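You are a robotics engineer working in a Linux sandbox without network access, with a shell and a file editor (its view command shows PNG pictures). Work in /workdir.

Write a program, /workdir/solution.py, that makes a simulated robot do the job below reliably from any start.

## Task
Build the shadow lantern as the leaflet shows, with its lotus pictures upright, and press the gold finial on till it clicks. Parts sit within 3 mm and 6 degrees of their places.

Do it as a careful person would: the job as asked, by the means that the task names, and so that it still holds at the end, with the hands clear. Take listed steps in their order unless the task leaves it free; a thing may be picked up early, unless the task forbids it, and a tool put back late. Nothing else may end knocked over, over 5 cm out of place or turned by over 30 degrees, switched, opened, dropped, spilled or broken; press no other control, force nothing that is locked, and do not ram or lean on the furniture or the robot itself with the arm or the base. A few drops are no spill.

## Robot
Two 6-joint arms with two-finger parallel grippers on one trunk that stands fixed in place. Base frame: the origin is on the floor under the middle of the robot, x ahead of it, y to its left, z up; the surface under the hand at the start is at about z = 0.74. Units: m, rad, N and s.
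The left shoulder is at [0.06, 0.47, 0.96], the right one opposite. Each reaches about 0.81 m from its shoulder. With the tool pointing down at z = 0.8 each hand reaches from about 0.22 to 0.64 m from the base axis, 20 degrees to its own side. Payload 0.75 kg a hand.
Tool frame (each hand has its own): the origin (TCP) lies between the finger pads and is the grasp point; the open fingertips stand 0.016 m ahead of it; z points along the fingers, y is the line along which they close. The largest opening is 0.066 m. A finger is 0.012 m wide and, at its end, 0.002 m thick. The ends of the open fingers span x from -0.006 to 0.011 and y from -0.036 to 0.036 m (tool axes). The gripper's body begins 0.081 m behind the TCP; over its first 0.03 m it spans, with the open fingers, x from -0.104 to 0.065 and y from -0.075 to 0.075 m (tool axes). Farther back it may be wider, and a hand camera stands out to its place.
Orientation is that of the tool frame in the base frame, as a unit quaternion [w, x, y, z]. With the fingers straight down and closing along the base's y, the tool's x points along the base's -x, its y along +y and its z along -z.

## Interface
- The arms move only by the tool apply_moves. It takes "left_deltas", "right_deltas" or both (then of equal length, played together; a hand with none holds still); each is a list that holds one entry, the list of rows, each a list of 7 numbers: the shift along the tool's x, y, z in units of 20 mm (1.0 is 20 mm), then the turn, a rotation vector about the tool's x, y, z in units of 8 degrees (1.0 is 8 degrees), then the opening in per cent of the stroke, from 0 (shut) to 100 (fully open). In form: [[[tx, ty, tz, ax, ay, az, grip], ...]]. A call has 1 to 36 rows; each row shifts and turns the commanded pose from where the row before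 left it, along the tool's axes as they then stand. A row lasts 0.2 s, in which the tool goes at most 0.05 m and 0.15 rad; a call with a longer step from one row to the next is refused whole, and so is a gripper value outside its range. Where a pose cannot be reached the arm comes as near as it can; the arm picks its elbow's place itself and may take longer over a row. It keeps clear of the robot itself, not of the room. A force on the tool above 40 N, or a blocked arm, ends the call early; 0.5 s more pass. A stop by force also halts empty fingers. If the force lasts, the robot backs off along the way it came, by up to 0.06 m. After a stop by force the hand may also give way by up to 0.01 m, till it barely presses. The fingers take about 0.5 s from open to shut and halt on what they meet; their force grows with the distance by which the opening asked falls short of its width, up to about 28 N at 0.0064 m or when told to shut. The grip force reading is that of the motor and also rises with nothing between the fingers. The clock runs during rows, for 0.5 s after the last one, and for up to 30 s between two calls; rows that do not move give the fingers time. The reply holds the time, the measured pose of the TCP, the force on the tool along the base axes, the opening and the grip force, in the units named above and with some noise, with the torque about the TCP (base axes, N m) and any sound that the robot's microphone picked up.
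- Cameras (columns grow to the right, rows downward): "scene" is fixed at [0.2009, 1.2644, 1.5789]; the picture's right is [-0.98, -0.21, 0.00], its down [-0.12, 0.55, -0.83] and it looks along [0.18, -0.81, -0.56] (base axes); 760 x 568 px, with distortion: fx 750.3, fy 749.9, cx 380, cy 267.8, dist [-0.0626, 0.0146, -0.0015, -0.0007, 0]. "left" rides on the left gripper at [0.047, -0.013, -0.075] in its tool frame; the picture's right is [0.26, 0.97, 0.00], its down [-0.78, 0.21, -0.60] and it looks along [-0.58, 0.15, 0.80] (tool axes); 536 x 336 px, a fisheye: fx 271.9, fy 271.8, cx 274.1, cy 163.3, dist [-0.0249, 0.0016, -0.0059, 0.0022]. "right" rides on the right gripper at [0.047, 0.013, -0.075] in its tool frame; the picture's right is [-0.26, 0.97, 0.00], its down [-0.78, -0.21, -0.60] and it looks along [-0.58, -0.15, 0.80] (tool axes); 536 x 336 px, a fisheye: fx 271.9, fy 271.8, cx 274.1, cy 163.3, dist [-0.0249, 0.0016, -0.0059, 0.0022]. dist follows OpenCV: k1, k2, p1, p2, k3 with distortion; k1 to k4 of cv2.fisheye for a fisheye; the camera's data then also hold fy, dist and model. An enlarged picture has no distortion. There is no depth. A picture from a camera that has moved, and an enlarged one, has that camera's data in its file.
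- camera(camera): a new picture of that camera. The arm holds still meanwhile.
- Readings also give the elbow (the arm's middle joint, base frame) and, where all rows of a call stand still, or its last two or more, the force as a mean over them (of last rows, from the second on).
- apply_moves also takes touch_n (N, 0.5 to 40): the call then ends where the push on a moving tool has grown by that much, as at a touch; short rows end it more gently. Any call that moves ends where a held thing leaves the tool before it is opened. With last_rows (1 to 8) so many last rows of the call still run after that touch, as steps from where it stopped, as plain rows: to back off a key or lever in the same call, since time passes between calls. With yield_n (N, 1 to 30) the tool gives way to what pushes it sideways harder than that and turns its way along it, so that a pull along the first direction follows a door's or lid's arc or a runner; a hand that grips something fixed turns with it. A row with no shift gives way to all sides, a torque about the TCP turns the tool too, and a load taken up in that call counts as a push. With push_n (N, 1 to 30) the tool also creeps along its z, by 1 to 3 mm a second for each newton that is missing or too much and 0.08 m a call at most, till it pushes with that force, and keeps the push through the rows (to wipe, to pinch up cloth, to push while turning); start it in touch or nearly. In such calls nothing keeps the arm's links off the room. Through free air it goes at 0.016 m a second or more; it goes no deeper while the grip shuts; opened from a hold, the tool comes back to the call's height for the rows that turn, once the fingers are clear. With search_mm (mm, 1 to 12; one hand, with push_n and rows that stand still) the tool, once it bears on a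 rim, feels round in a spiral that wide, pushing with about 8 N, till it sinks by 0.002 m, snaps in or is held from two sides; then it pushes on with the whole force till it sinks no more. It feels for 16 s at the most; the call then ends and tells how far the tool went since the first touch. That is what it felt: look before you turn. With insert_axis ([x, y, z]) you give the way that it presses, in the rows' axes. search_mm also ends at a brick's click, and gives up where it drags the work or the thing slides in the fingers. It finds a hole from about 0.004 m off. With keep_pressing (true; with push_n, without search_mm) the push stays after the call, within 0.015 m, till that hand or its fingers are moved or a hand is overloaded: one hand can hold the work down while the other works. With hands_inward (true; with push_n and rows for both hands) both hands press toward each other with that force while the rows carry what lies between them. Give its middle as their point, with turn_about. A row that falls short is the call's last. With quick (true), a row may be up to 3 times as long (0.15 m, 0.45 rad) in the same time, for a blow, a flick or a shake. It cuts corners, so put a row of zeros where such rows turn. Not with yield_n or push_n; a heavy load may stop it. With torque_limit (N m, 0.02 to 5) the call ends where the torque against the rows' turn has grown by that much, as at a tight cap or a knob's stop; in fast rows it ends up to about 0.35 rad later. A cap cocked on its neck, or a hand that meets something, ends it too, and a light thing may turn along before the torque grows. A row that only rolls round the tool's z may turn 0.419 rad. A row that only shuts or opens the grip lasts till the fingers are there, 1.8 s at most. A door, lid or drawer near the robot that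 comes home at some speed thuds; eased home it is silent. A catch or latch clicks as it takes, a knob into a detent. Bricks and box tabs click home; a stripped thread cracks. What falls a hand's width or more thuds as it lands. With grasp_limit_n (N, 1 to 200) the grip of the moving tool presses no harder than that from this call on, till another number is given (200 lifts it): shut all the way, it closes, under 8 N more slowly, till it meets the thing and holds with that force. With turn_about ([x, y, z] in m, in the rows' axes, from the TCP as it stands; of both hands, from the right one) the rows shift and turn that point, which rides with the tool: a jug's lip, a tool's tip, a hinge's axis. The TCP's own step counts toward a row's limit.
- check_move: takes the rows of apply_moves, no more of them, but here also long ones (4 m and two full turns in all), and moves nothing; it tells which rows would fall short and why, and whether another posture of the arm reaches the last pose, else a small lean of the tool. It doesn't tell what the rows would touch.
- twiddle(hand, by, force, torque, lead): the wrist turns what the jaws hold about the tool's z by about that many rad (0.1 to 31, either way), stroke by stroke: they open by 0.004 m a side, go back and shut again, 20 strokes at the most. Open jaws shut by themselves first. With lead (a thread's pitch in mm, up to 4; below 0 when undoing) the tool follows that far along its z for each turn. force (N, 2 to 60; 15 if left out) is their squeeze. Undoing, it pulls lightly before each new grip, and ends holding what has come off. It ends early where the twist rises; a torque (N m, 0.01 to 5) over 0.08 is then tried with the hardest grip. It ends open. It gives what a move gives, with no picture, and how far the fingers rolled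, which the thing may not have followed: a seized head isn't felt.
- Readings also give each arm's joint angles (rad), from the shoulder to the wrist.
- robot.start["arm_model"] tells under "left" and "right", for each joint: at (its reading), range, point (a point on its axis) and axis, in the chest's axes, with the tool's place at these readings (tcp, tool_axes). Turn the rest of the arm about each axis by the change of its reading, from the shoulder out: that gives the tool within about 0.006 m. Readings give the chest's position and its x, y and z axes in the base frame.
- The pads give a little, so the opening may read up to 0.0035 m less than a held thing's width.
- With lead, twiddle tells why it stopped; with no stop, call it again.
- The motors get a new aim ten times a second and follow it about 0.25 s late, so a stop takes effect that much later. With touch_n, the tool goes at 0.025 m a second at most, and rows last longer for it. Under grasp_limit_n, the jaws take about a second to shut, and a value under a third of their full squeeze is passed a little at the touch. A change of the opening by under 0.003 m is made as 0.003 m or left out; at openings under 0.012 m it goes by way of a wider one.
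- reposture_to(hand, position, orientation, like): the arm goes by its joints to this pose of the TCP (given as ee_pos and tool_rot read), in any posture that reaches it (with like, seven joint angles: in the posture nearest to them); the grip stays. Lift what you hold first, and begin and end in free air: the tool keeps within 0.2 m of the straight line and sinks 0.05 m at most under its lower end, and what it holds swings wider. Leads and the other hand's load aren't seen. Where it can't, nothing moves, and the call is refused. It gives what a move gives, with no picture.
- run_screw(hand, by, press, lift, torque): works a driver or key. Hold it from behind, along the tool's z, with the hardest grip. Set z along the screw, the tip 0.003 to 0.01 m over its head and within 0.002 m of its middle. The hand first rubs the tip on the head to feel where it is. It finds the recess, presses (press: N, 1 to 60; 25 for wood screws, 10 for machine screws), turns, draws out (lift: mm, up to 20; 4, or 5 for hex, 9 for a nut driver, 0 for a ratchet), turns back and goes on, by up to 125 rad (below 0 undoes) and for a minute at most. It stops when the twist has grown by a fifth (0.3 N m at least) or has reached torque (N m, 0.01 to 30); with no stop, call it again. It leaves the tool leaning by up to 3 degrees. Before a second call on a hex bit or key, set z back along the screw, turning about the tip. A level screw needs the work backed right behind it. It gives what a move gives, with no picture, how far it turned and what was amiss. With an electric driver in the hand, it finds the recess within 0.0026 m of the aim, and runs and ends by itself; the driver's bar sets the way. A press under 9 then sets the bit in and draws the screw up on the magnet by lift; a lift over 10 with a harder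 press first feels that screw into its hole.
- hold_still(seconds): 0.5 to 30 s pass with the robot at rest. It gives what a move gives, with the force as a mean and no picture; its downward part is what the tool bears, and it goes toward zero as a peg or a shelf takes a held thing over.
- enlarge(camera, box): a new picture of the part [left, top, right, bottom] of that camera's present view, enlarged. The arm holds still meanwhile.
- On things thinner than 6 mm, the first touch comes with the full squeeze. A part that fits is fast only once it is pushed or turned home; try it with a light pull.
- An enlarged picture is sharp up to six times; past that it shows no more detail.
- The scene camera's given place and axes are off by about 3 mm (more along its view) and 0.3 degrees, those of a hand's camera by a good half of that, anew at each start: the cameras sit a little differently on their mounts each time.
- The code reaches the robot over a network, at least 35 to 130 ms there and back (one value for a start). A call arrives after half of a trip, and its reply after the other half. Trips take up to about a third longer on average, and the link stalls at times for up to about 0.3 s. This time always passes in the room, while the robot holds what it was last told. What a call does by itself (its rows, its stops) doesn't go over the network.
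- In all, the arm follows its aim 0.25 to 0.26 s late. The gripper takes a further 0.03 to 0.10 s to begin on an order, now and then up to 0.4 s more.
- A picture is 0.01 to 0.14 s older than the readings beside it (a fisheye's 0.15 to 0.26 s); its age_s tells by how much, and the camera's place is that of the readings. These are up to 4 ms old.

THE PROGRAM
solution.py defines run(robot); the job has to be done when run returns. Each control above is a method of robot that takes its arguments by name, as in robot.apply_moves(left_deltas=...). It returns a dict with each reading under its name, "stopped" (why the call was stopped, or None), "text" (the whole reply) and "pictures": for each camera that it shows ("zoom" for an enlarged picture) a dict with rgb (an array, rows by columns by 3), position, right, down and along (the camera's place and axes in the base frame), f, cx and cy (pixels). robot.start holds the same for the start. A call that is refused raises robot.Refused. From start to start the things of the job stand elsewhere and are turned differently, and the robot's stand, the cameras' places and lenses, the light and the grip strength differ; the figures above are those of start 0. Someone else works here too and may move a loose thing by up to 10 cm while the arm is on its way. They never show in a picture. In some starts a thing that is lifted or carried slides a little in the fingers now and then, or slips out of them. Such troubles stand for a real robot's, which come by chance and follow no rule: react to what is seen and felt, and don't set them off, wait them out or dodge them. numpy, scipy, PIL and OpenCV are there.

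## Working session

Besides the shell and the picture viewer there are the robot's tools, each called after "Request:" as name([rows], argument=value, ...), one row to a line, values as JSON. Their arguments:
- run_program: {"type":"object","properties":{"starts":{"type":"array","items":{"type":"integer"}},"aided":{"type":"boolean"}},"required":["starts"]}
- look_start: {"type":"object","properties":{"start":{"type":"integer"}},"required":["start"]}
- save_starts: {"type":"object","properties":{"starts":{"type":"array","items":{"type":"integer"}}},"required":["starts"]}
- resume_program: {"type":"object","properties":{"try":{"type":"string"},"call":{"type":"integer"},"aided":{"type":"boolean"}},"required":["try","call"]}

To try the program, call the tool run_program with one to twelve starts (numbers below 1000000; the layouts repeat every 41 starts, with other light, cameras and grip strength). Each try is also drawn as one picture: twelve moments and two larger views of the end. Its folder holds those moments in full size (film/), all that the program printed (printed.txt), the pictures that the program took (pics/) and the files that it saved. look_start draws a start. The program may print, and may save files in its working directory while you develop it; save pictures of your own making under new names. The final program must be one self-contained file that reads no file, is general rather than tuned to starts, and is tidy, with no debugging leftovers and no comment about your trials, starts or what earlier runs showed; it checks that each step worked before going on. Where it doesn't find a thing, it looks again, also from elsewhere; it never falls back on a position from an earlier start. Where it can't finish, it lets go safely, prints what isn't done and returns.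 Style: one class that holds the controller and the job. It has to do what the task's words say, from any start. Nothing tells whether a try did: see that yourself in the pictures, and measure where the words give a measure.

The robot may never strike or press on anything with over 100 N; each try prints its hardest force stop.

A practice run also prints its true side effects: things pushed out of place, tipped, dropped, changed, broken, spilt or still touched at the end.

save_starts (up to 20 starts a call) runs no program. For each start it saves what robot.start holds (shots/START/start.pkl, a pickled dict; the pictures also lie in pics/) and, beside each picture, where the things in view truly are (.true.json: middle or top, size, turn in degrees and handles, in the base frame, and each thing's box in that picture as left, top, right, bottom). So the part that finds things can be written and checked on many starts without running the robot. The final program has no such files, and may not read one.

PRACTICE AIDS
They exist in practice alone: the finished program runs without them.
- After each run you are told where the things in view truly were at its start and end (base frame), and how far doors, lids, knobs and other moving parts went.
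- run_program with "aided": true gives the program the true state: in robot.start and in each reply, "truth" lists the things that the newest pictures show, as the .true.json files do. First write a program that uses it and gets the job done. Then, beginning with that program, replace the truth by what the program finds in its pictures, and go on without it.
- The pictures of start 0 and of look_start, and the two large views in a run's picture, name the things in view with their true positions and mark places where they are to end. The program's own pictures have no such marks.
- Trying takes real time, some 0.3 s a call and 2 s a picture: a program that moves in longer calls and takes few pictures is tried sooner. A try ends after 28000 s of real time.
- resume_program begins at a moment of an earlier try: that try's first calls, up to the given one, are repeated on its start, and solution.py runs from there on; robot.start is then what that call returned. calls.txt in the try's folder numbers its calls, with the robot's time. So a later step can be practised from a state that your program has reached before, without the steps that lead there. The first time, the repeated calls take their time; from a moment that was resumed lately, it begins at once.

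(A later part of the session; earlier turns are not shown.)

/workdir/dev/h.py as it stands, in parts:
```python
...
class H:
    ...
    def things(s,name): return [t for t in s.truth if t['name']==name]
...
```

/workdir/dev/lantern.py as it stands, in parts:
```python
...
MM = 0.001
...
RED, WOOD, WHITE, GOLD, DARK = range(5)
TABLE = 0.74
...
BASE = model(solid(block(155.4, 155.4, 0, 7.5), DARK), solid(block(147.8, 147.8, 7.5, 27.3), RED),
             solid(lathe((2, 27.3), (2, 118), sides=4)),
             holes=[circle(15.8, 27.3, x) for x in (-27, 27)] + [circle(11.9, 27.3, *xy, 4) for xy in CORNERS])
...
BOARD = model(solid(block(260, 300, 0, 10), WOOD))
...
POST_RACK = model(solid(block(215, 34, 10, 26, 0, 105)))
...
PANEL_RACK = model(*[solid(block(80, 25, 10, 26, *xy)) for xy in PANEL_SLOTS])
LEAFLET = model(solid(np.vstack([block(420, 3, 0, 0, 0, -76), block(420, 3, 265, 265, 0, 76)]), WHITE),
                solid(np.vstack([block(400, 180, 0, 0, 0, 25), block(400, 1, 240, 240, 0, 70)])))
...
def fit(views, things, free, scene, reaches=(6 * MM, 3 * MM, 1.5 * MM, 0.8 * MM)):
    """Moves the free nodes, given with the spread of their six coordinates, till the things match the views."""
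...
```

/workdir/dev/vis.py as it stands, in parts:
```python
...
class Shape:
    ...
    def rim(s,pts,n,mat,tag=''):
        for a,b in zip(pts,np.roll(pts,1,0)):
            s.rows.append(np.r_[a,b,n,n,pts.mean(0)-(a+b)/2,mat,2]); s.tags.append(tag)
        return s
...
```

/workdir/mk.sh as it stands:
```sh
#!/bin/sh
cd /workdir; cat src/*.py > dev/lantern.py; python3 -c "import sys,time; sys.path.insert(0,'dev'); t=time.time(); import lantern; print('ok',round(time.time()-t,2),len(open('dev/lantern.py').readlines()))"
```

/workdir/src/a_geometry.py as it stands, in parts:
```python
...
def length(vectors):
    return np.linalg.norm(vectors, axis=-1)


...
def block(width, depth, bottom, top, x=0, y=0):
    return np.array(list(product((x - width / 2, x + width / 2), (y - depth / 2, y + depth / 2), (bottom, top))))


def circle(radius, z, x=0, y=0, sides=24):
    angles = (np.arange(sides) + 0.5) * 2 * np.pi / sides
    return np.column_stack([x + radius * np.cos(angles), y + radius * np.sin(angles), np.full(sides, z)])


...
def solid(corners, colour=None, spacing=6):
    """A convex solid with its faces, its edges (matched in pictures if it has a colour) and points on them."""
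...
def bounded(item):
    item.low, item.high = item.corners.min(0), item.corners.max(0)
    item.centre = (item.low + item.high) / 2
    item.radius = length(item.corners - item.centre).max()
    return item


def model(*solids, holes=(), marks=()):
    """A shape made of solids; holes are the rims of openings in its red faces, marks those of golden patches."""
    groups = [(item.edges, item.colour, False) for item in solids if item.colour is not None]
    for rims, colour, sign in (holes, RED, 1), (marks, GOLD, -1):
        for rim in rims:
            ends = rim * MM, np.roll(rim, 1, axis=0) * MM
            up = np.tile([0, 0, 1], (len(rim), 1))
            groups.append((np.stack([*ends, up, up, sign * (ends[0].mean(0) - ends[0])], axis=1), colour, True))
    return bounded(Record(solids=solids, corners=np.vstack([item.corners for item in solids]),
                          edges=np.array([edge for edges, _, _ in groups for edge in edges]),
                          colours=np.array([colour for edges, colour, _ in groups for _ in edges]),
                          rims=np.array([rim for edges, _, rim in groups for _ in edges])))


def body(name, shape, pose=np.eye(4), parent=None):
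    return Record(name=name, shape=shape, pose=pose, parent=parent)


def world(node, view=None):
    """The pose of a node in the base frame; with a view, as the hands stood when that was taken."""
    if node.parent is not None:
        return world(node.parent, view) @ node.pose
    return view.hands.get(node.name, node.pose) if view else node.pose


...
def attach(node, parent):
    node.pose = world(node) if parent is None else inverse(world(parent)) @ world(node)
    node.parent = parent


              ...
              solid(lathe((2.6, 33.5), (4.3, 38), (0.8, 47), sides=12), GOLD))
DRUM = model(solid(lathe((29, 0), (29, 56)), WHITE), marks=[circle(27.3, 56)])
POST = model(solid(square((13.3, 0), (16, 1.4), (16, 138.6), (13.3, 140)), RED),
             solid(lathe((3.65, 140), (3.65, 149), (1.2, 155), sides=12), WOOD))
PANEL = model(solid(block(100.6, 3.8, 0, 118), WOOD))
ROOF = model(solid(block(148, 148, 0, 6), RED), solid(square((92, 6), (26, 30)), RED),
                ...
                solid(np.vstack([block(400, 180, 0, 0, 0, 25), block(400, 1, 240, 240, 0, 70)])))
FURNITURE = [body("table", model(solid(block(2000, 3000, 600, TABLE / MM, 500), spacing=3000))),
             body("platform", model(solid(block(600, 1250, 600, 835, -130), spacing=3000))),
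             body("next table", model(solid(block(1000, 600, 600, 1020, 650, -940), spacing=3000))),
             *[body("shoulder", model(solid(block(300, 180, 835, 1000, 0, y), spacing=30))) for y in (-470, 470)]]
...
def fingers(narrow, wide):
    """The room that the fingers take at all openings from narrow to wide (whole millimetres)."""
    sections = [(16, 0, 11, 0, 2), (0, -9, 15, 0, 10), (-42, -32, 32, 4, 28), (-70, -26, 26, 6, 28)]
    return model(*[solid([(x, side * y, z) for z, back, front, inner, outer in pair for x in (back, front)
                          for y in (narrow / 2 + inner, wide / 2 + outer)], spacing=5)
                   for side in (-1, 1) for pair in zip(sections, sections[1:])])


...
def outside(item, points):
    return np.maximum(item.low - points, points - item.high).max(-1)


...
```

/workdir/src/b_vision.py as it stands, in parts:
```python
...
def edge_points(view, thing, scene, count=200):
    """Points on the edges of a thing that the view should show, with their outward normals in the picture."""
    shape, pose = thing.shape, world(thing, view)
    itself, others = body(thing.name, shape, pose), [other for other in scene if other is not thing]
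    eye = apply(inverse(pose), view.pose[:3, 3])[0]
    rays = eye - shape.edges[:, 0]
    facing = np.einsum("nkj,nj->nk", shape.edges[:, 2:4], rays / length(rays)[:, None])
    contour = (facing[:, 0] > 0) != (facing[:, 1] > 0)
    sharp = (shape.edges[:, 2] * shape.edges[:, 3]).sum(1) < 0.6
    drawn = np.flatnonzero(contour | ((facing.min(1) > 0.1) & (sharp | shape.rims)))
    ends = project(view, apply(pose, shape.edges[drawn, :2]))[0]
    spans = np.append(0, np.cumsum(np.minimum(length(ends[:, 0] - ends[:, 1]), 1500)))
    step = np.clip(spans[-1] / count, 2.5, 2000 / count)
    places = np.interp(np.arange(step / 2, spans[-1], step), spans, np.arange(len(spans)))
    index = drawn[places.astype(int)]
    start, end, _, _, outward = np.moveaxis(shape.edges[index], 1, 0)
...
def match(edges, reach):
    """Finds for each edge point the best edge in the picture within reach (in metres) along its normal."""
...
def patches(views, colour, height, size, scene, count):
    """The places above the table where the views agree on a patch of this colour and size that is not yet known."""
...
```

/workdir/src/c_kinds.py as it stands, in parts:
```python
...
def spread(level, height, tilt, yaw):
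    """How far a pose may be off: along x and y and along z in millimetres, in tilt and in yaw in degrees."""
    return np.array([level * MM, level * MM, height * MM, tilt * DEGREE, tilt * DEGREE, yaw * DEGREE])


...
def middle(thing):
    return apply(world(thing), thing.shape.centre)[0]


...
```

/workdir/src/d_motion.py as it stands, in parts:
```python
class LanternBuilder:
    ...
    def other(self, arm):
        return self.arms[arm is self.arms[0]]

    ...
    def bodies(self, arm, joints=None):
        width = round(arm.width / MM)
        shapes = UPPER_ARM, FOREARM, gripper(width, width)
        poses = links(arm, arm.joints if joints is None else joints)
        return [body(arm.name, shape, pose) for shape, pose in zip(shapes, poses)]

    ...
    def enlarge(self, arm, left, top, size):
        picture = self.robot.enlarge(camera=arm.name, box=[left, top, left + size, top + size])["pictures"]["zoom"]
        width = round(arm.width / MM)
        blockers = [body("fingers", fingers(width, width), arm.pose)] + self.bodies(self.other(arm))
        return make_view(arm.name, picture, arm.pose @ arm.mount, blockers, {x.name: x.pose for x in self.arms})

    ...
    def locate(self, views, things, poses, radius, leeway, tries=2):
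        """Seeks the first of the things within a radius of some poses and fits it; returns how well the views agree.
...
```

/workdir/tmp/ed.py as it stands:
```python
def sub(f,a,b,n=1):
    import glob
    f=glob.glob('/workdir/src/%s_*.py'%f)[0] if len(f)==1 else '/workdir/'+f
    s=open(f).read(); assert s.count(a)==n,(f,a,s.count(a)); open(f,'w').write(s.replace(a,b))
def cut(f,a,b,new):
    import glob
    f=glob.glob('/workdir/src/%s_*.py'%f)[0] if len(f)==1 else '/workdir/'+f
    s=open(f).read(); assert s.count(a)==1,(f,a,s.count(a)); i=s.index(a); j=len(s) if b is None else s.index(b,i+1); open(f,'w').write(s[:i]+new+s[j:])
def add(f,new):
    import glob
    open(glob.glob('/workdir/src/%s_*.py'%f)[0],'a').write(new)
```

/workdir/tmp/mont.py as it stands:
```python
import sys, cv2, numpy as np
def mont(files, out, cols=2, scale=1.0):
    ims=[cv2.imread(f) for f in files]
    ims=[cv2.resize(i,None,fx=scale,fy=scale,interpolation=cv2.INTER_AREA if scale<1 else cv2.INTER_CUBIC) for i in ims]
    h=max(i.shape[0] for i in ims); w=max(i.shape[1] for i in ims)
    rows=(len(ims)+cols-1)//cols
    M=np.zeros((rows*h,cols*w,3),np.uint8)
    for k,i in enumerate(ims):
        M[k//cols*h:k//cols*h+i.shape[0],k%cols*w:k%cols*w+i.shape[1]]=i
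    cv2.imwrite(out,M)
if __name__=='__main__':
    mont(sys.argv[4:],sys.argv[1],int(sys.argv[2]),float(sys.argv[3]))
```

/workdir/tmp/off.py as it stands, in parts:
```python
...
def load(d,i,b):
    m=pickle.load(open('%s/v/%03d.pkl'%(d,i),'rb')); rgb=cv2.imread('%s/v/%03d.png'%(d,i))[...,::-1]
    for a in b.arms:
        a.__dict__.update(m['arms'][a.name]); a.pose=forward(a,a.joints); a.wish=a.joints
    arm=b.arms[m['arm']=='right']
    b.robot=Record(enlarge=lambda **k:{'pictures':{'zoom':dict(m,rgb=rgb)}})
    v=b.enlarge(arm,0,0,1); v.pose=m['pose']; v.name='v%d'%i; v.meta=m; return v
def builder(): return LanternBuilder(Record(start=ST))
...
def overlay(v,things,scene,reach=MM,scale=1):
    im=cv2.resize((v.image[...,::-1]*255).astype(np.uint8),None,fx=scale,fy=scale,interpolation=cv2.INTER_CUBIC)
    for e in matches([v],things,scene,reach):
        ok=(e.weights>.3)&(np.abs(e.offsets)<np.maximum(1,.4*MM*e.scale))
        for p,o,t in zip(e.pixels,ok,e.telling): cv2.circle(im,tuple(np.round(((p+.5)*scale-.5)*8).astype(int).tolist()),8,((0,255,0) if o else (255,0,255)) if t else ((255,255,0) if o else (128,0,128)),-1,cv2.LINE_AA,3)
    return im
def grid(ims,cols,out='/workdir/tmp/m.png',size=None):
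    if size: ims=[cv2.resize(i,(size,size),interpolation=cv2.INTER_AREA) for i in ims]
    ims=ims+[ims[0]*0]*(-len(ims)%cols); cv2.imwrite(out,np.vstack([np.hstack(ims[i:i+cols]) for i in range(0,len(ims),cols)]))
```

View /workdir/runs/031_start2/o/v117_panel3_locate.jpg

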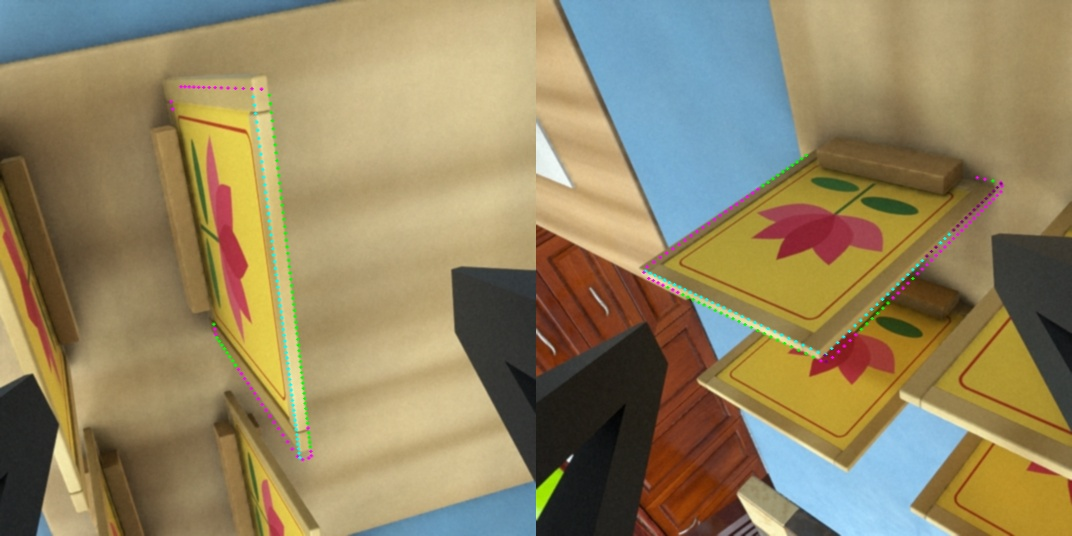

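```bash
cd /workdir; grep -v -E "enlarge|vantage|route|adjust" runs/031_start4/log.txt | awk '{n=substr($2,2)+0; if (n>=500 && n<=580) print}' | cut -c1-215 | grep -v -E "follow .* a\([0-9]{2}" | grep -v locate | head -100
```

```text
  984 #505     agree panel 1 0.78 ['v150', 'v151', 'v152']
  984 #505     agree base 0.86 ['v150', 'v151', 'v152']
  984 #505   sight_load right panel -> True inhand [101.4   0.6  67.1] ax[-40.6  -0. ] rel [ -1.9   3.7 157.2] ax[-0.2  0. ] base [467.4   4.5 740. ]  yaw -99.24 mine-true [ 1.2 -3.8 -0.5] tilt 0 cpu 3.0
  987 #506    follow right a(6, 6) -> None dq [-5.8 -0.9  7.4  7.1  1.7  3.9] e [-2.   1.4 -2.1] w 3.1 F [4.9 8.5 1.1] --+--+ 
  989 #507    follow right a(6, 6) -> None dq [-2.1  1.3 -2.1 -4.5 -3.5 -4. ] e [-1.5  0.8  0.8] w 3.1 F [5.4 8.  1.1] --+--+ 
  991 #508    follow right a(6, 6) -> None dq [-1.3  0.2  2.1  3.8 -3.9  3. ] e [-0.6 -0.7 -0.2] w 3.1 F [4.6 8.5 0.7] --+--+ 
  993 #509    follow right a(6, 6) -> None dq [  2.7   1.9   1.   -4.   -0.4 -10.8] e [ 0.5 -1.1  0.2] w 3.1 F [4.7 7.8 0.9] --+--+ 
  995 #510    follow right a(6, 6) -> None dq [ 0.4  1.8 -1.9  2.1 -1.   0.1] e [ 0.4 -0.4  1.9] w 3.1 F [3.8 7.2 1.3] --+--+ 
  998 #511    follow right a(6, 6) -> None dq [ 0.5  2.9  1.8 -0.7  1.9  1.3] e [ 0.  -0.2  1. ] w 3.1 F [5.1 7.8 1.3] --+--+ 
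  998 #511   settle right T[ 482.1  -54.6 1026.5] -> None miss [0.1 0.2 1. ] 
  999 #512    follow right a(2, 6) -> None dq [ 0.3 -0.9  5.   2.9  1.   3.3] e [ 0.1 -0.8 -0.8] w 3.1 F [0.7 3.1 2.2] -++--+ 
 1001 #513    follow right a(2, 6) -> None dq [ 0.8 -3.1  7.4  2.6  2.1  2.4] e [ 0.1 -1.3 -0.4] w 3.1 F [1.5 2.8 0.9] -++--+ 
 1002 #514    follow right a(2, 6) -> None dq [ 1.2 -1.8 -8.2 -2.4 -4.8 -1.2] e [ 0.6 -0.2  3.5] w 3.1 F [0.6 0.7 2.4] -++--+ 
 1003 #515    follow right [[1.0, 0.62, 1.02, -0.76, 1.24, 1.34]] -> None dq [ 0.9 -3.3  2.3 -0.4  1.2  6.9] e [ 0.1 -0.6  1.1] w 3.1 F [0.8 1.2 1.4] -++--+ 
 1005 #516    follow right a(2, 6) -> None dq [ 1.7 -3.9 -2.8 -5.1 -0.7 -5. ] e [ 0.2 -0.3  2.6] w 3.1 F [0.2 0.6 2.4] -++--+ 
 1006 #517    follow right [[1.0, 0.63, 1.04, -0.77, 1.22, 1.35]] -> None dq [ 1.7 -3.8 -0.4 -4.7  1.5 -3.6] e [ 0.2 -0.2  1.8] w 3.1 F [0.  0.3 1.1] -++--+ 
 1008 #518    follow right a(2, 6) -> None dq [ 1.8  3.5 -2.5  4.7 -5.1  2. ] e [ 1.3 -1.5 -0.6] w 3.1 F [0.3 1.4 2. ] -++--+ 
 1008 #518   lower right T[482.1 -54.6 993.5] -> True  
 1010 #520     agree panel 1 0.95 ['v153', 'v154']
 1010 #520     agree base 0.78 ['v153', 'v154']
 1010 #520   sight_load right panel -> True inhand [101.5   0.5  67.3] ax[-40.6   0.1] rel [  3.8   0.4 105.8] ax[-0.2  0.3] base [465.2   2.6 740. ]  yaw -99.27 mine-true [ 1.1 -3.5 -0.9] tilt 0 cpu 0.9
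 1014 #521   follow right a(6, 6) -> None dq [ 4.8 -3.5 -3.8 -1.7  3.1 -1.2] e [-2.1  1.1 -3.2] w 3.1 F [ 0.5  0.4 -2.2] +--++- 
 1016 #522     follow left a(5, 6) -> None dq [  1.6  -7.4 -16.6  -3.6   2.5  -5.3] e [ 1.  -3.2  0.3] w 32.3 F [-0.4 -6.9 -2.4] +-++-- 
 1029 #527     agree panel 1 0.79 ['v155', 'v156', 'v157']
 1029 #527     agree base 0.83 ['v155', 'v156', 'v157']
 1029 #527   sight_load right panel -> True inhand [102.6   0.4  66.7] ax[-40.5  -0.5] rel [ -6.3  -0.9 152.5] ax[-0.2 -0.6] base [467.6   4.5 740. ]  yaw -99.45 mine-true [-1.1 -4.1 -0.2] tilt 0 cpu 2.2
 1032 #528    follow right a(6, 6) -> None dq [-4.6 -3.2 -0.5  3.6 -3.   1.9] e [-1.6  1.4 -1.3] w 3.1 F [5.5 8.9 1.3] --+--+ 
 1034 #529    follow right a(6, 6) -> None dq [-0.1  1.7  1.3 -0.3  3.4 -3.9] e [0.  0.4 0.6] w 3.1 F [5.4 8.  1.4] --+--+ 
 1034 #529   settle right T[ 483.8  -53.7 1027. ] -> None miss [0.1 0.3 0.6] 
 1035 #530    follow right a(2, 6) -> None dq [  0.6  -0.3 -11.2  -0.9  -9.   -3.1] e [ 0.3 -0.4  3.3] w 3.1 F [4.8 6.9 1.4] --+--+ 
 1037 #531    follow right [[1.0, 0.64, 0.95, -0.75, 1.3, 1.29]] -> None dq [ 0.7 -2.1  8.7  2.   4.6  8.3] e [ 0.1 -0.8 -1.4] w 3.1 F [0.2 0.1 1.4] -++--+ 
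 1038 #532    follow right a(2, 6) -> None dq [ 1.1  2.2  0.7  0.6 -2.2  4.9] e [ 0.4 -0.9 -1.5] w 3.1 F [0.4 0.5 1.9] -++--+ 
 1040 #533    follow right a(2, 6) -> None dq [ 0.6  2.4 -4.7  1.2 -3.2  2.6] e [ 0.6 -0.2  0.3] w 3.1 F [ 0.6 -0.3  1.4] -++--+ 
 1042 #534    follow right a(2, 6) -> None dq [ 1.3  1.9  0.2 -1.4  3.1 -4.1] e [ 0.6  0.2 -1.2] w 3.1 F [-0.7  0.5  2.2] -++--+ 
 1043 #535    follow right a(2, 6) -> None dq [ 1.6 -0.3  0.2 -2.   1.4 -4.5] e [ 0.5 -0.3 -0.1] w 3.1 F [0.  1.  2.4] -++--+ 
 1043 #535   lower right T[483.8 -53.7 994. ] -> True  
 1045 #537     agree panel 1 0.95 ['v158', 'v159']
 1045 #537     agree base 0.84 ['v158', 'v159']
 1045 #537   sight_load right panel -> True inhand [103.1   0.3  66.1] ax[-40.6  -0.2] rel [  0.3  -0.8 106.1] ax[0.2 0.4] base [467.1   4.9 740. ]  yaw -99.70 mine-true [-1.6 -3.8 -0.6] tilt 0 cpu 0.8
 1049 #538    follow right a(4, 6) -> None dq [ 2.  -1.6 -0.1  4.3  0.1  1.2] e [ 1.4 -1.  -0.3] w 3.1 F [5.5 7.3 0.1] --+--+ 
 1051 #539    follow right a(4, 6) -> None dq [ 1.4 -6.4  7.2 -2.7  4.5 -0.3] e [-0.3 -0.8  0.9] w 3.1 F [0.4 0.1 1.3] -++--+ 
 1053 #540    follow right a(3, 6) -> None dq [ 1.7  0.1 -3.8 -5.5 -3.2 -3.2] e [ 0.3 -0.4  0.5] w 3.1 F [-0.4  0.7  1.7] -++--+ 
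 1055 #541    follow right a(3, 6) -> None dq [ 2.2 -1.1 -3.2 -8.5 -2.8 -6.2] e [ 0.1 -0.5  0.7] w 3.1 F [-0.4 -0.1  0.9] -++--+ 
 1058 #542    follow right a(3, 6) -> None dq [ 2.2 -0.2  3.5  6.   1.   5. ] e [ 1.3 -1.6 -0.3] w 3.1 F [-0.7 -0.9  2. ] -++--+ 
 1060 #543    follow right a(4, 6) -> None dq [ 2.   0.1 -2.   1.1 -0.4 -0.3] e [ 1.2 -0.6  0.8] w 3.1 F [-0.2  0.3  2.3] -++--+ 
 1063 #544    follow right a(3, 6) -> None dq [ 2.2  0.6 -2.7  0.6 -2.2 -0.3] e [ 1.2 -0.9  0.7] w 3.1 F [0.3 0.3 3.2] -++--+ 
 1066 #545    follow right a(3, 6) -> None dq [ 1.4 -0.1 -1.5  2.2 -2.2  2.7] e [ 1.  -0.7  0.9] w 3.1 F [ 1.  -0.3  2.3] -++--+ 
 1068 #546    follow right a(3, 6) -> None dq [1.3 1.1 2.8 2.1 0.3 4.8] e [ 0.4 -1.2 -1.3] w 3.1 F [0.6 0.8 2.6] -++--+ 
 1068 #546   lower right T[483.4 -53.9 886.9] -> True  
 1070 #548     agree panel 1 0.93 ['v160', 'v161']
 1070 #548     agree base 0.85 ['v160', 'v161']
 1070 #548   sight_load right panel -> True inhand [103.6   0.2  66.6] ax[-40.7  -0.3] rel [ 0.2 -1.  -0.4] ax[ 0.2 -0.1] base [467.2   4.6 740. ]  yaw -99.40 mine-true [-1.5 -3.8 -1.1] tilt 0 cpu 0.8
 1072 #549    follow right [] -> None dq [1.2 1.  3.8 2.6 1.5 3.9] e [ 0.3 -1.1 -1.6] w 20.1 F [-0.9 -0.5  1.9] -++--+ 
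 1072 #549   release right -> None w 20.1  
 1073 #550   follow right a(5, 6) -> None dq [ 0.   0.3 -7.8 -8.   3.6 -1.6] e [-0.2 -2.5 -1.5] w 20.1 F [-0.2  0.3 -2.6] ---++- 
 1076 #553    agree panel 1 0.83 ['v162', 'v163']
 1076 #553  check_seat panel 1 panel -> [0.825,[0.15, 2.42, 1.65, -41.74, 2.68, -0.06]] False mine-true [-1.6 -0.2  0.9] tilt 0 
 1076 #553  > pick panel 1 panel
 1080 #555     follow right a(9, 6) -> None dq [ -2.6 -11.6  -1.8   3.8   1.4  -3. ] e [-2.2  0.8  5.8] w 20.1 F [-0.6  0.7  1.3] -+-+++ 
 1083 #558   examine right panel 1 -> True [459.6 -51.6 768.1] ax[0.6 2.4] mine-true [ 0.3 -2.2  0.1] tilt 0 
 1084 #558   plan panel 1 panel -> rec cost 1.1 right panel tool z [0.7, -0.12, -0.71] 
 1087 #560   follow right a(3, 6) -> None dq [ 5.9 -3.6 -2.9 -2.  -0.3 -5.4] e [-2.3  3.2  2.8] w 20.1 F [-0.1  0.6  1.9] +++--+ 
 1088 #561   still_there right panel 1 -> True  
 1088 #562   follow right a(2, 6) -> None dq [ 5.8 -7.3  1.6 -4.6  1.3 -7.3] e [-2.9  2.9  3.2] w 20.1 F [0.7 0.3 1.2] +++--+ 
 1089 #563    follow right a(6, 6) -> None dq [-2.7 -9.5  2.3 -5.5 -2.7 -7.6] e [-1.9  0.9  4.1] w 20.1 F [-0.6  0.4  1.5] -++--+ 
 1091 #564    follow right a(6, 6) -> None dq [-1.2  0.6  3.2  9.4  2.4  6.5] e [ 0.3  0.1 -0.2] w 20.1 F [-0.4  0.1  0.4] -++--+ 
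 1091 #564   settle right T[484.9 -50.7 886.9] -> None miss [ 0.3  0.1 -0.2] 
 1092 #565    follow right [] -> None dq [-1.4  0.7  4.9 12.2  3.8  9.3] e [ 0.4  0.  -0.5] w 3.1 F [-0.4 -1.   3.6] -++--+ 
 1093 #566    follow right [] -> None dq [-1.2  0.9  4.5 12.2  3.8  9. ] e [ 0.5 -0.  -0.5] w 3.1 F [-2.  -0.3  2.7] -++--+ 
 1093 #566   grip right panel 1 -> None w 3.1 [101.8  -0.   65.3] ax[-40.9  -0. ] 
 1096 #567   follow right a(5, 6) -> None dq [-1.  -2.8 -0.9  3.8  3.3  3.1] e [-1.2 -0.4 -2.4] w 3.1 F [ 0.3  1.8 -4.1] ---++- 
 1098 #568   follow right a(3, 6) -> None dq [-0.9 -2.3 -2.9 -1.8  3.9 -1. ] e [-0.7 -1.  -2.1] w 3.1 F [-0.4  0.6 -4.3] ---++- 
 1098 #568  plan panel 1 panel -> rec cost 0.6 right panel tool z [0.7, -0.12, -0.7] 
 1098 #568  > place right rec
 1104 #570   follow right [[1.0, 0.62, 0.93, -0.75, 1.3, 1.26]] -> None dq [-1.9  2.8 -1.  -3.7 -1.6 -4.5] e [-1.4  0.7  1.4] w 3.1 F [3.6 6.8 1.1] --+--+ 
 1121 #575     agree panel 1 0.93 ['v167', 'v168', 'v169']
 1121 #575     agree base 0.03 ['v167', 'v168', 'v169']
 1121 #575   sight_load right panel -> False inhand [101.8  -0.   65.3] ax[-40.9  -0. ] rel [ -0.7  -0.7 154.4] ax[ 0.1 -0.1] base [467.2   4.6 740. ]  yaw -99.40 mine-true [-0.5 -3.4  0.7] tilt 1 cpu 3.5
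 1121 #575  ! place RuntimeError the panel 1 was not seen clearly
 1121 #575  PRINT Trying again, since the panel 1 was not seen clearly.
 1121 #575  > recover
 1123 #576   follow left [[-1.54, 0.56, 1.52, 1.29, 1.22, -2.03]] -> None dq [  0.8   4.7  19.8  -5.5   3.5 -14. ] e [-0.8 -4.7  2.4] w 32.3 F [0.9 4.3 1.2] -+-+-- 
 1124 #577   follow right a(2, 6) -> None dq [ 0.4 -6.4 -7.1 -4.9 -1.9 -3.2] e [ 0.1 -1.4  1.9] w 3.1 F [-3.9 -6.9 -2.9] -+-++- 
 1124 #577  plan panel 1 panel -> rec cost 0.6 right panel tool z [0.7, -0.12, -0.7] 
 1124 #577  > place right rec
 1130 #579   follow right a(4, 6) -> None dq [ 1.5  3.5 -5.3 -0.2 -9.  -2.6] e [ 0.1 -1.9  3.5] w 3.1 F [4.4 5.3 1.6] --+--+ 
 1131 #580   follow right [[1.0, 0.62, 0.93, -0.75, 1.3, 1.26]] -> None dq [ 0.9  4.1 -6.5  1.2 -8.4 -0.6] e [ 0.2 -1.6  4.5] w 3.1 F [2.3 4.4 1.2] --+--+ 
```

```bash
cd /workdir; grep -v -E "follow|enlarge|vantage|route|adjust" runs/031_start5/log.txt | cut -c1-160 | sed -n '/take_stock/,$p' | head -40; ls runs/031_start5/o | grep board; python3 tmp/mont.py tmp/m.png 5 0.45 runs/031_start5/v/01[4-9].png runs/031_start5/v/02[0-3].png
```

```text
   66 #34  > take_stock
   66 #34   > overview
  104 #66   overview -> list20  cpu 1.6
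  104 #66    locate [v18,v29,v17,v26] [leaflet] -> 0.397  
  105 #66    locate [v18,v29,v17,v26] [leaflet] -> 0.672  
  105 #66   find_leaflet list20 -> True [647.2 147.  741.3] ax[-0.7 -0.3] cpu 0.5
  109 #66    locate list8 list5 -> 0.208  cpu 2.1
  114 #66    locate list8 list5 -> 0.542  cpu 2.1
  116 #66    locate [v24,v30,v27] list5 -> 0.0797  cpu 0.7
  116 #66   find_board list20 post -> False  cpu 5.2
  123 #66    locate list8 list5 -> 0.561  cpu 2.3
  127 #66    locate list8 list5 -> 0.18  cpu 2.1
  129 #66    locate [v24,v30,v27] list5 -> 0.0942  cpu 0.7
  129 #66   find_board list20 panel -> True  cpu 5.5
  129 #66   > overview
  176 #98   overview -> list20  cpu 1.8
  178 #98    locate list8 list5 -> 0.198  cpu 1.6
  181 #98    locate list8 list5 -> 0.649  cpu 2.2
  181 #98   find_board list40 post -> False  cpu 4.1
  181 #98   > overview
  223 #130  overview -> list20  cpu 1.8
  224 #130   locate list7 list5 -> 0.27  cpu 1.3
  227 #130   locate list8 list5 -> 0.636  cpu 2.3
  227 #130  find_board list40 post -> False  cpu 3.9
  227 #130  > overview
  267 #162  overview -> list20  cpu 1.5
  269 #162   locate list6 list5 -> 0.151  cpu 1.4
  271 #162   locate list8 list5 -> 0.573  cpu 2.3
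  271 #162  find_board list40 post -> False  cpu 3.9
  271 #162 ! take_stock LookupError not everything was found on the table
  271 #162 Traceback (most recent call last):
  File "/workdir/dev/hooks.py", line 113, in run
    try: go(b)
         ~~^^^
  File "/workdir/dev/lantern.py", line 1475, in run
    self.take_stock()
    ~~~~~~~~~~~~~~~^^
  File "/workdir/dev/hooks.py", line 25, in g
    try: r=f(self,*a,**k)
           ~^^^^^^^^^^^^^
v15_postboard_locate.jpg
v16_panelboard_locate.jpg
v16_postboard_locate.jpg
v17_panelboard_locate.jpg
v17_postboard_locate.jpg
v27_panelboard_locate.jpg
v27_postboard_locate.jpg
v30_postboard_locate.jpg
v35_postboard_locate.jpg
v52_postboard_locate.jpg
v75_postboard_locate.jpg
v92_postboard_locate.jpg
```

View /workdir/tmp/m.png

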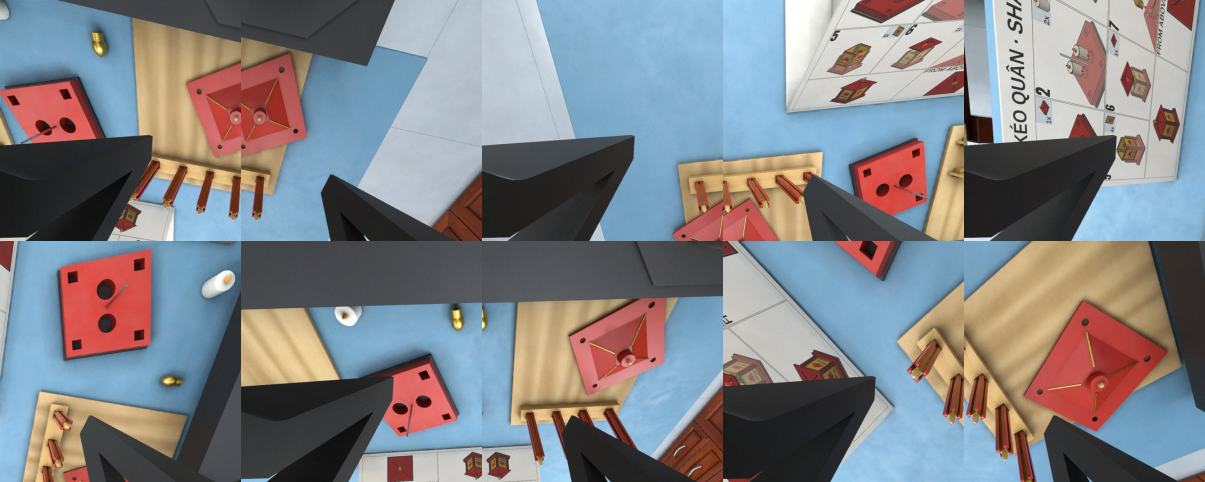

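```bash
cd /workdir; python3 tmp/mont.py tmp/m.png 1 0.7 runs/031_start5/o/v35_postboard_locate.jpg runs/031_start5/o/v15_postboard_locate.jpg; ls runs/031_start6/o | grep board; grep -E "locate list|find_board" runs/031_start6/log.txt | head -20 | cut -c1-100; grep adjust runs/031_start5/log.txt | tail -1;  grep adjust runs/031_start6/log.txt | tail -1; grep TRUE runs/031_start[56]/log.txt
```

```text
v19_postboard_locate.jpg
v25_panelboard_locate.jpg
v25_postboard_locate.jpg
v30_panelboard_locate.jpg
v30_postboard_locate.jpg
v33_panelboard_locate.jpg
v37_panelboard_locate.jpg
v67_panelboard_locate.jpg
  107 #67    locate list8 list5 -> 0.204  cpu 2.0
  112 #67    locate list8 list5 -> 0.678  cpu 2.1
  114 #67   find_board list20 post -> True  cpu 5.4
  118 #67    locate list8 list5 -> 0.593  cpu 2.1
  119 #67   find_board list20 panel -> False  cpu 3.3
  169 #99    locate list8 list5 -> 0.57  cpu 2.3
  171 #99    locate list7 list5 -> 0.109  cpu 1.4
  171 #99   find_board list40 panel -> False  cpu 4.1
  216 #131   locate list8 list5 -> 0.52  cpu 2.4
  218 #131   locate list6 list5 -> 0.0789  cpu 1.4
  218 #131  find_board list40 panel -> True  cpu 4.4
   63 #33   adjust dict -> None base [395.4 115.9 740. ] yaw -73.8 [  7.5   2.9  -7.1 -42.7 -54.8   3.4] [ 0.3  0.6  1.4  0.3  0.3 -0.1] [-31.3 -10.4   5.2  60.9 -14.6  15.4] [-2.6  0.3 -1.2  0.7  2.7 -0. ] cpu 0.5
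   59 #34   adjust dict -> None base [404.  173.6 740. ] yaw -90.8 [-19.6  -2.1   4.7  42.5 -51.2  38.7] [ 0.7 -0.7 -1.8 -1.4  2.3  0.3] [ -7.5   7.8  -5.5   0.9 -14.3   4.6] [-3.   0.2 -0.4  3.5 -1.1 -0.1] cpu 0.6
runs/031_start5/log.txt:   66 #34  calibrate -> None TRUE [([0.385, 0.119, 0.799], -73.0)] cpu 7.4
runs/031_start6/log.txt:   62 #35  calibrate -> None TRUE [([0.397, 0.174, 0.799], -91.0)] cpu 7.3
```

View /workdir/tmp/m.png

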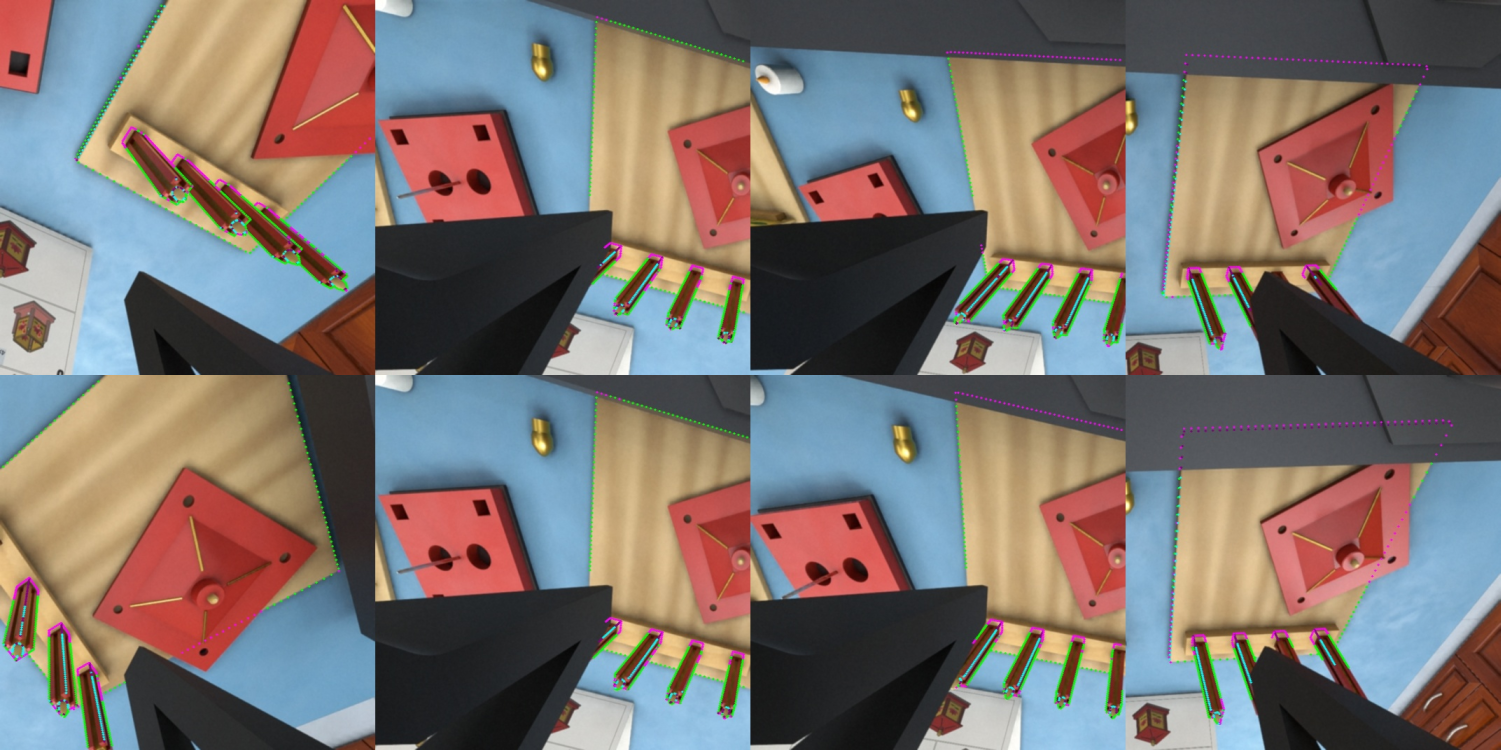

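```bash
cd /workdir/tmp; cp -r ../src src_031; cat > e4.py <<'E'
from ed import *
cut('a','def model(','def body(','''def rim(points, sunk):
    """The edges round an opening, whose points run anticlockwise as seen from outside. If it shows a sunken patch,
    that patch's border is only drawn where the opening's wall is out of sight."""
    ends = np.array(points) * MM, np.roll(points, 1, axis=0) * MM
    sides = (ends[0] - ends[1]) / length(ends[0] - ends[1])[:, None]
    normals = np.cross(np.roll(sides, 1, axis=0), sides)
    normals /= length(normals)[:, None]
    inward = np.cross(normals, sides)
    return np.stack([*ends, normals, *((0.4 * normals - inward, -inward) if sunk else (normals, inward))], axis=1)


def model(*solids, holes=(), marks=()):
    """A shape made of solids; holes are the rims of openings in its red faces, marks those of golden patches."""
    groups = [(item.edges, item.colour, False) for item in solids if item.colour is not None]
    groups += [(rim(points, False), RED, True) for points in holes] + [(rim(points, True), GOLD, True) for points in marks]
    return bounded(Record(solids=solids, corners=np.vstack([item.corners for item in solids]),
                          edges=np.array([edge for edges, _, _ in groups for edge in edges]),
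                          colours=np.array([colour for edges, colour, _ in groups for _ in edges]),
                          rims=np.array([is_rim for edges, _, is_rim in groups for _ in edges])))


''')
sub('a','marks=[circle(27.3, 56)]','marks=[circle(28.1, 56)]')
sub('a','PANEL = model(solid(block(100.6, 3.8, 0, 118), WOOD))','''PANEL = model(solid(block(100.6, 3.8, 0, 118), WOOD),
              marks=[[(side * x, side * 1.9, z) for x, z in ((43, 7.4), (-43, 7.4), (-43, 110.6), (43, 110.6))]
                     for side in (-1, 1)])''')
sub('b','contour = (facing[:, 0] > 0) != (facing[:, 1] > 0)','contour = ((facing[:, 0] > 0) != (facing[:, 1] > 0)) & ~shape.rims')
sub('d','''blockers = [body("fingers", fingers(width, width), arm.pose)] + self.bodies(self.other(arm))''','''blockers = [body("fingers", fingers(width, width), arm.pose), PLATFORM, *self.bodies(self.other(arm))]''')
sub('a','''FURNITURE = [body("table", model(solid(block(2000, 3000, 600, TABLE / MM, 500), spacing=3000))),
             body("platform", model(solid(block(600, 1250, 600, 835, -130), spacing=3000))),
''','''PLATFORM = body("platform", model(solid(block(600, 1250, 600, 835, -130), spacing=3000)))
FURNITURE = [body("table", model(solid(block(2000, 3000, 600, TABLE / MM, 500), spacing=3000))), PLATFORM,
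''')
E
python3 e4.py; cd ..; ./mk.sh; cat dev/dims.py; cat >> tmp/off.py <<'E'

SHAPES={'base':BASE,'leaflet':LEAFLET,'post board':BOARD,'panel board':BOARD,'post rack':POST_RACK,'panel rack':PANEL_RACK}
def scene_of(b,v):
    """rebuilds b.things as they were at view v"""
    P={p.name:p for p in b.parts}; P['base']=b.base; b.things=[]
    for n,T,par in v.meta['things']:
        t=P.get(n) or body(n,SHAPES[n]); t.pose=T; t.parent=None; b.things.append(t)
    P.update({t.name:t for t in b.things}); P.update({a.name:a for a in b.arms})
    for n,T,par in v.meta['things']:
        if par: attach(P[n],P[par])
    return P
def true_of(v,part):
    ts=[t for t in v.meta['truth'] or [] if part.name[:-2] in t['name'] and 'board' not in t['name']]
    return min(ts,key=lambda t:length(t['centre']-middle(part))) if ts else None
E
cat > tmp/a2.py <<'E'
from off import *
ims=[]
for d,ids,name in (('031_start2',(116,117),'panel 3'),('031_start4',(162,163),'panel 1'),('031_start4',(164,165),'panel 1'),('031_start4',(160,161),'panel 1')):
    b=builder(); V=[load('/workdir/runs/'+d,i,b) for i in ids]; P=scene_of(b,V[-1]); p=P[name]
    s=b.locate(V,[p],[p.pose],0.009,spread(8,8,10,10) if p.parent is None else spread(2,2,2,2),3); t=true_of(V[-1],p)
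    print(d,ids,'%.2f'%s,(middle(p)-t['centre'])*1e3,np.degrees(world(p)[:2,2]),t['tilt'])
    fit(V,[p],[(v,spread(.5,.5,.12,.12)) for v in V],b.things,(MM,MM))
    for v in V:
        e=match(edge_points(v,p,b.things),1.5*MM); m=e.rims&(e.weights>.4)
        for nm,k in (('side',np.abs(e.local[:,0])>.0429),('top',e.local[:,2]>.1105),('bot',e.local[:,2]<.0075)):
            if (m&k).sum()>3: print('    ',nm,(m&k).sum(),'%.2f'%np.median((e.offsets/e.scale)[m&k]*1e3))
    ims+=[overlay(v,[p],b.things) for v in V]
grid(ims,4,size=400)
E
cd tmp; python3 a2.py
```

```text
ok 0.38 1491
from vis import *
from scipy.spatial import cKDTree
def dimstep(mk,p,body_list,Ms,frees,fixed=()):
    """one Gauss-Newton step on shape parameters; Ms[i], frees[i] = matches and free nodes of each fit"""
    E0=np.array(mk(p).rows); mid=lambda E:(E[:,:3]+E[:,3:6])/2+E[:,12:15]*1e-4; dE=[]
    for k in range(len(p)):
        q=p.copy(); q[k]+=2e-5; E1=np.array(mk(q).rows); j=cKDTree(mid(E1)).query(mid(E0))[1]; E1=E1[j]
        sw=np.linalg.norm(E1[:,:3]-E0[:,:3],axis=1)>np.linalg.norm(E1[:,3:6]-E0[:,:3],axis=1)
        E1[sw,:6]=E1[sw][:,[3,4,5,0,1,2]]; D=(E1[:,:6]-E0[:,:6])/2e-5; D[np.abs(D).max(1)>10]=0; dE.append(D)
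    H=np.eye(len(p))*1e4; g=np.zeros(len(p))
    for k in fixed: H[k,k]=1e20
    for M,free in zip(Ms,frees):
        nodes=list(free); n6=6*len(nodes); HH=np.zeros((n6+len(p),)*2); gg=np.zeros(len(HH))
        HH[:n6,:n6]=np.diag(np.concatenate([1/np.asarray(free[n],float)**2 for n in nodes]))
        for v,b,S,tgt,w in M:
            W=xf(b.world(),S['P']); c=v.cam(W); n=S['n']; r=((tgt-v.project(W))*n).sum(1)
            G=(v.f/c[:,2:]*np.c_[n,-(n*c[:,:2]).sum(1)/c[:,2]])@v.node.world()[:3,:3].T
            J=np.zeros((len(r),len(HH)))
            for k,nd in enumerate(nodes):
                sg=int(b.under(nd))-int(v.node.under(nd))
                if sg:
                    A=np.eye(3) if nd.parent is None else nd.parent.world()[:3,:3]
                    J[:,6*k:6*k+6]=sg*np.c_[G@A,np.cross(W-nd.world()[:3,3],G)@A]
            if b in body_list:
                e=S['edge']; t=(np.linalg.norm(S['P']-E0[e,:3],axis=1)/np.linalg.norm(E0[e,3:6]-E0[e,:3],axis=1))[:,None]
                for k in range(len(p)): J[:,n6+k]=((G@b.world()[:3,:3])*(dE[k][e,:3]*(1-t)+dE[k][e,3:]*t)).sum(1)
            ww=w/(1+(r/1.5)**2)**2; HH+=J.T@(J*ww[:,None]); gg+=J.T@(ww*r)
        A=np.linalg.solve(HH[:n6,:n6],HH[:n6,n6:]); H+=HH[n6:,n6:]-HH[n6:,:n6]@A; g+=gg[n6:]-A.T@gg[:n6]
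    return p+np.linalg.solve(H,g),np.sqrt(np.diag(np.linalg.inv(H)))
031_start2 (116, 117) 0.53 [-3.7 -3.8 -3.2] [-2.  -0.2] 2
     side 10 0.89
     top 37 -0.01
     side 24 0.28
     top 18 0.10
031_start4 (162, 163) 0.62 [ 2.6 -2.1  1.5] [0.1 0.3] 0
     top 23 -0.02
numpy/_core/fromnumeric.py:3860: RuntimeWarning: Mean of empty slice.
  return _methods._mean(a, axis=axis, dtype=dtype,
numpy/_core/_methods.py:144: RuntimeWarning: invalid value encountered in scalar divide
  ret = ret.dtype.type(ret / rcount)
Traceback (most recent call last):
  File "/workdir/tmp/a2.py", line 9, in <module>
    e=match(edge_points(v,p,b.things),1.5*MM); m=e.rims&(e.weights>.4)
  File "/workdir/dev/lantern.py", line 419, in match
    edges.reach = int(np.clip(reach * np.median(edges.scale), 3, 40))
                  ~~~^^^^^^^^^^^^^^^^^^^^^^^^^^^^^^^^^^^^^^^^^^^^^^^^
ValueError: cannot convert float NaN to integer
```

View /workdir/tmp/m.png

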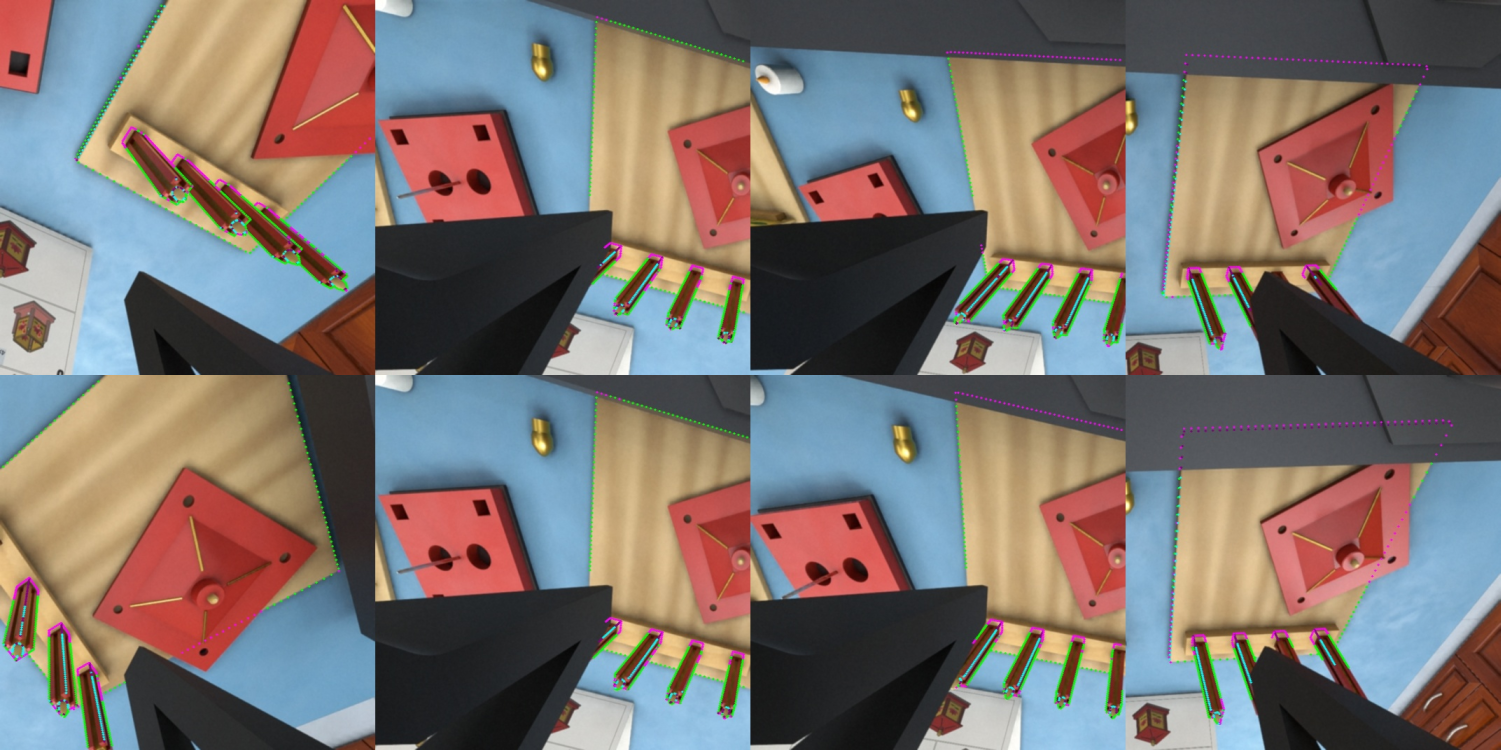

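```bash
cd /workdir/tmp; sed -i 's/        e=match(edge_points(v,p,b.things),1.5\*MM); m=/        e=edge_points(v,p,b.things)\n        if len(e.points)<3: continue\n        e=match(e,1.5*MM); m=/' a2.py; python3 a2.py
```

```text
031_start2 (116, 117) 0.53 [-3.7 -3.8 -3.2] [-2.  -0.2] 2
     side 10 0.89
     top 37 -0.01
     side 24 0.28
     top 18 0.10
031_start4 (162, 163) 0.62 [ 2.6 -2.1  1.5] [0.1 0.3] 0
     top 23 -0.02
031_start4 (164, 165) 0.58 [-0.1 -1.3  0.9] [0.5 3.6] 0
     side 4 -0.17
     side 14 0.02
031_start4 (160, 161) 0.82 [-1.  -3.6 -0.3] [0.8 0.1] 0
     side 16 -0.01
     top 13 0.02
```

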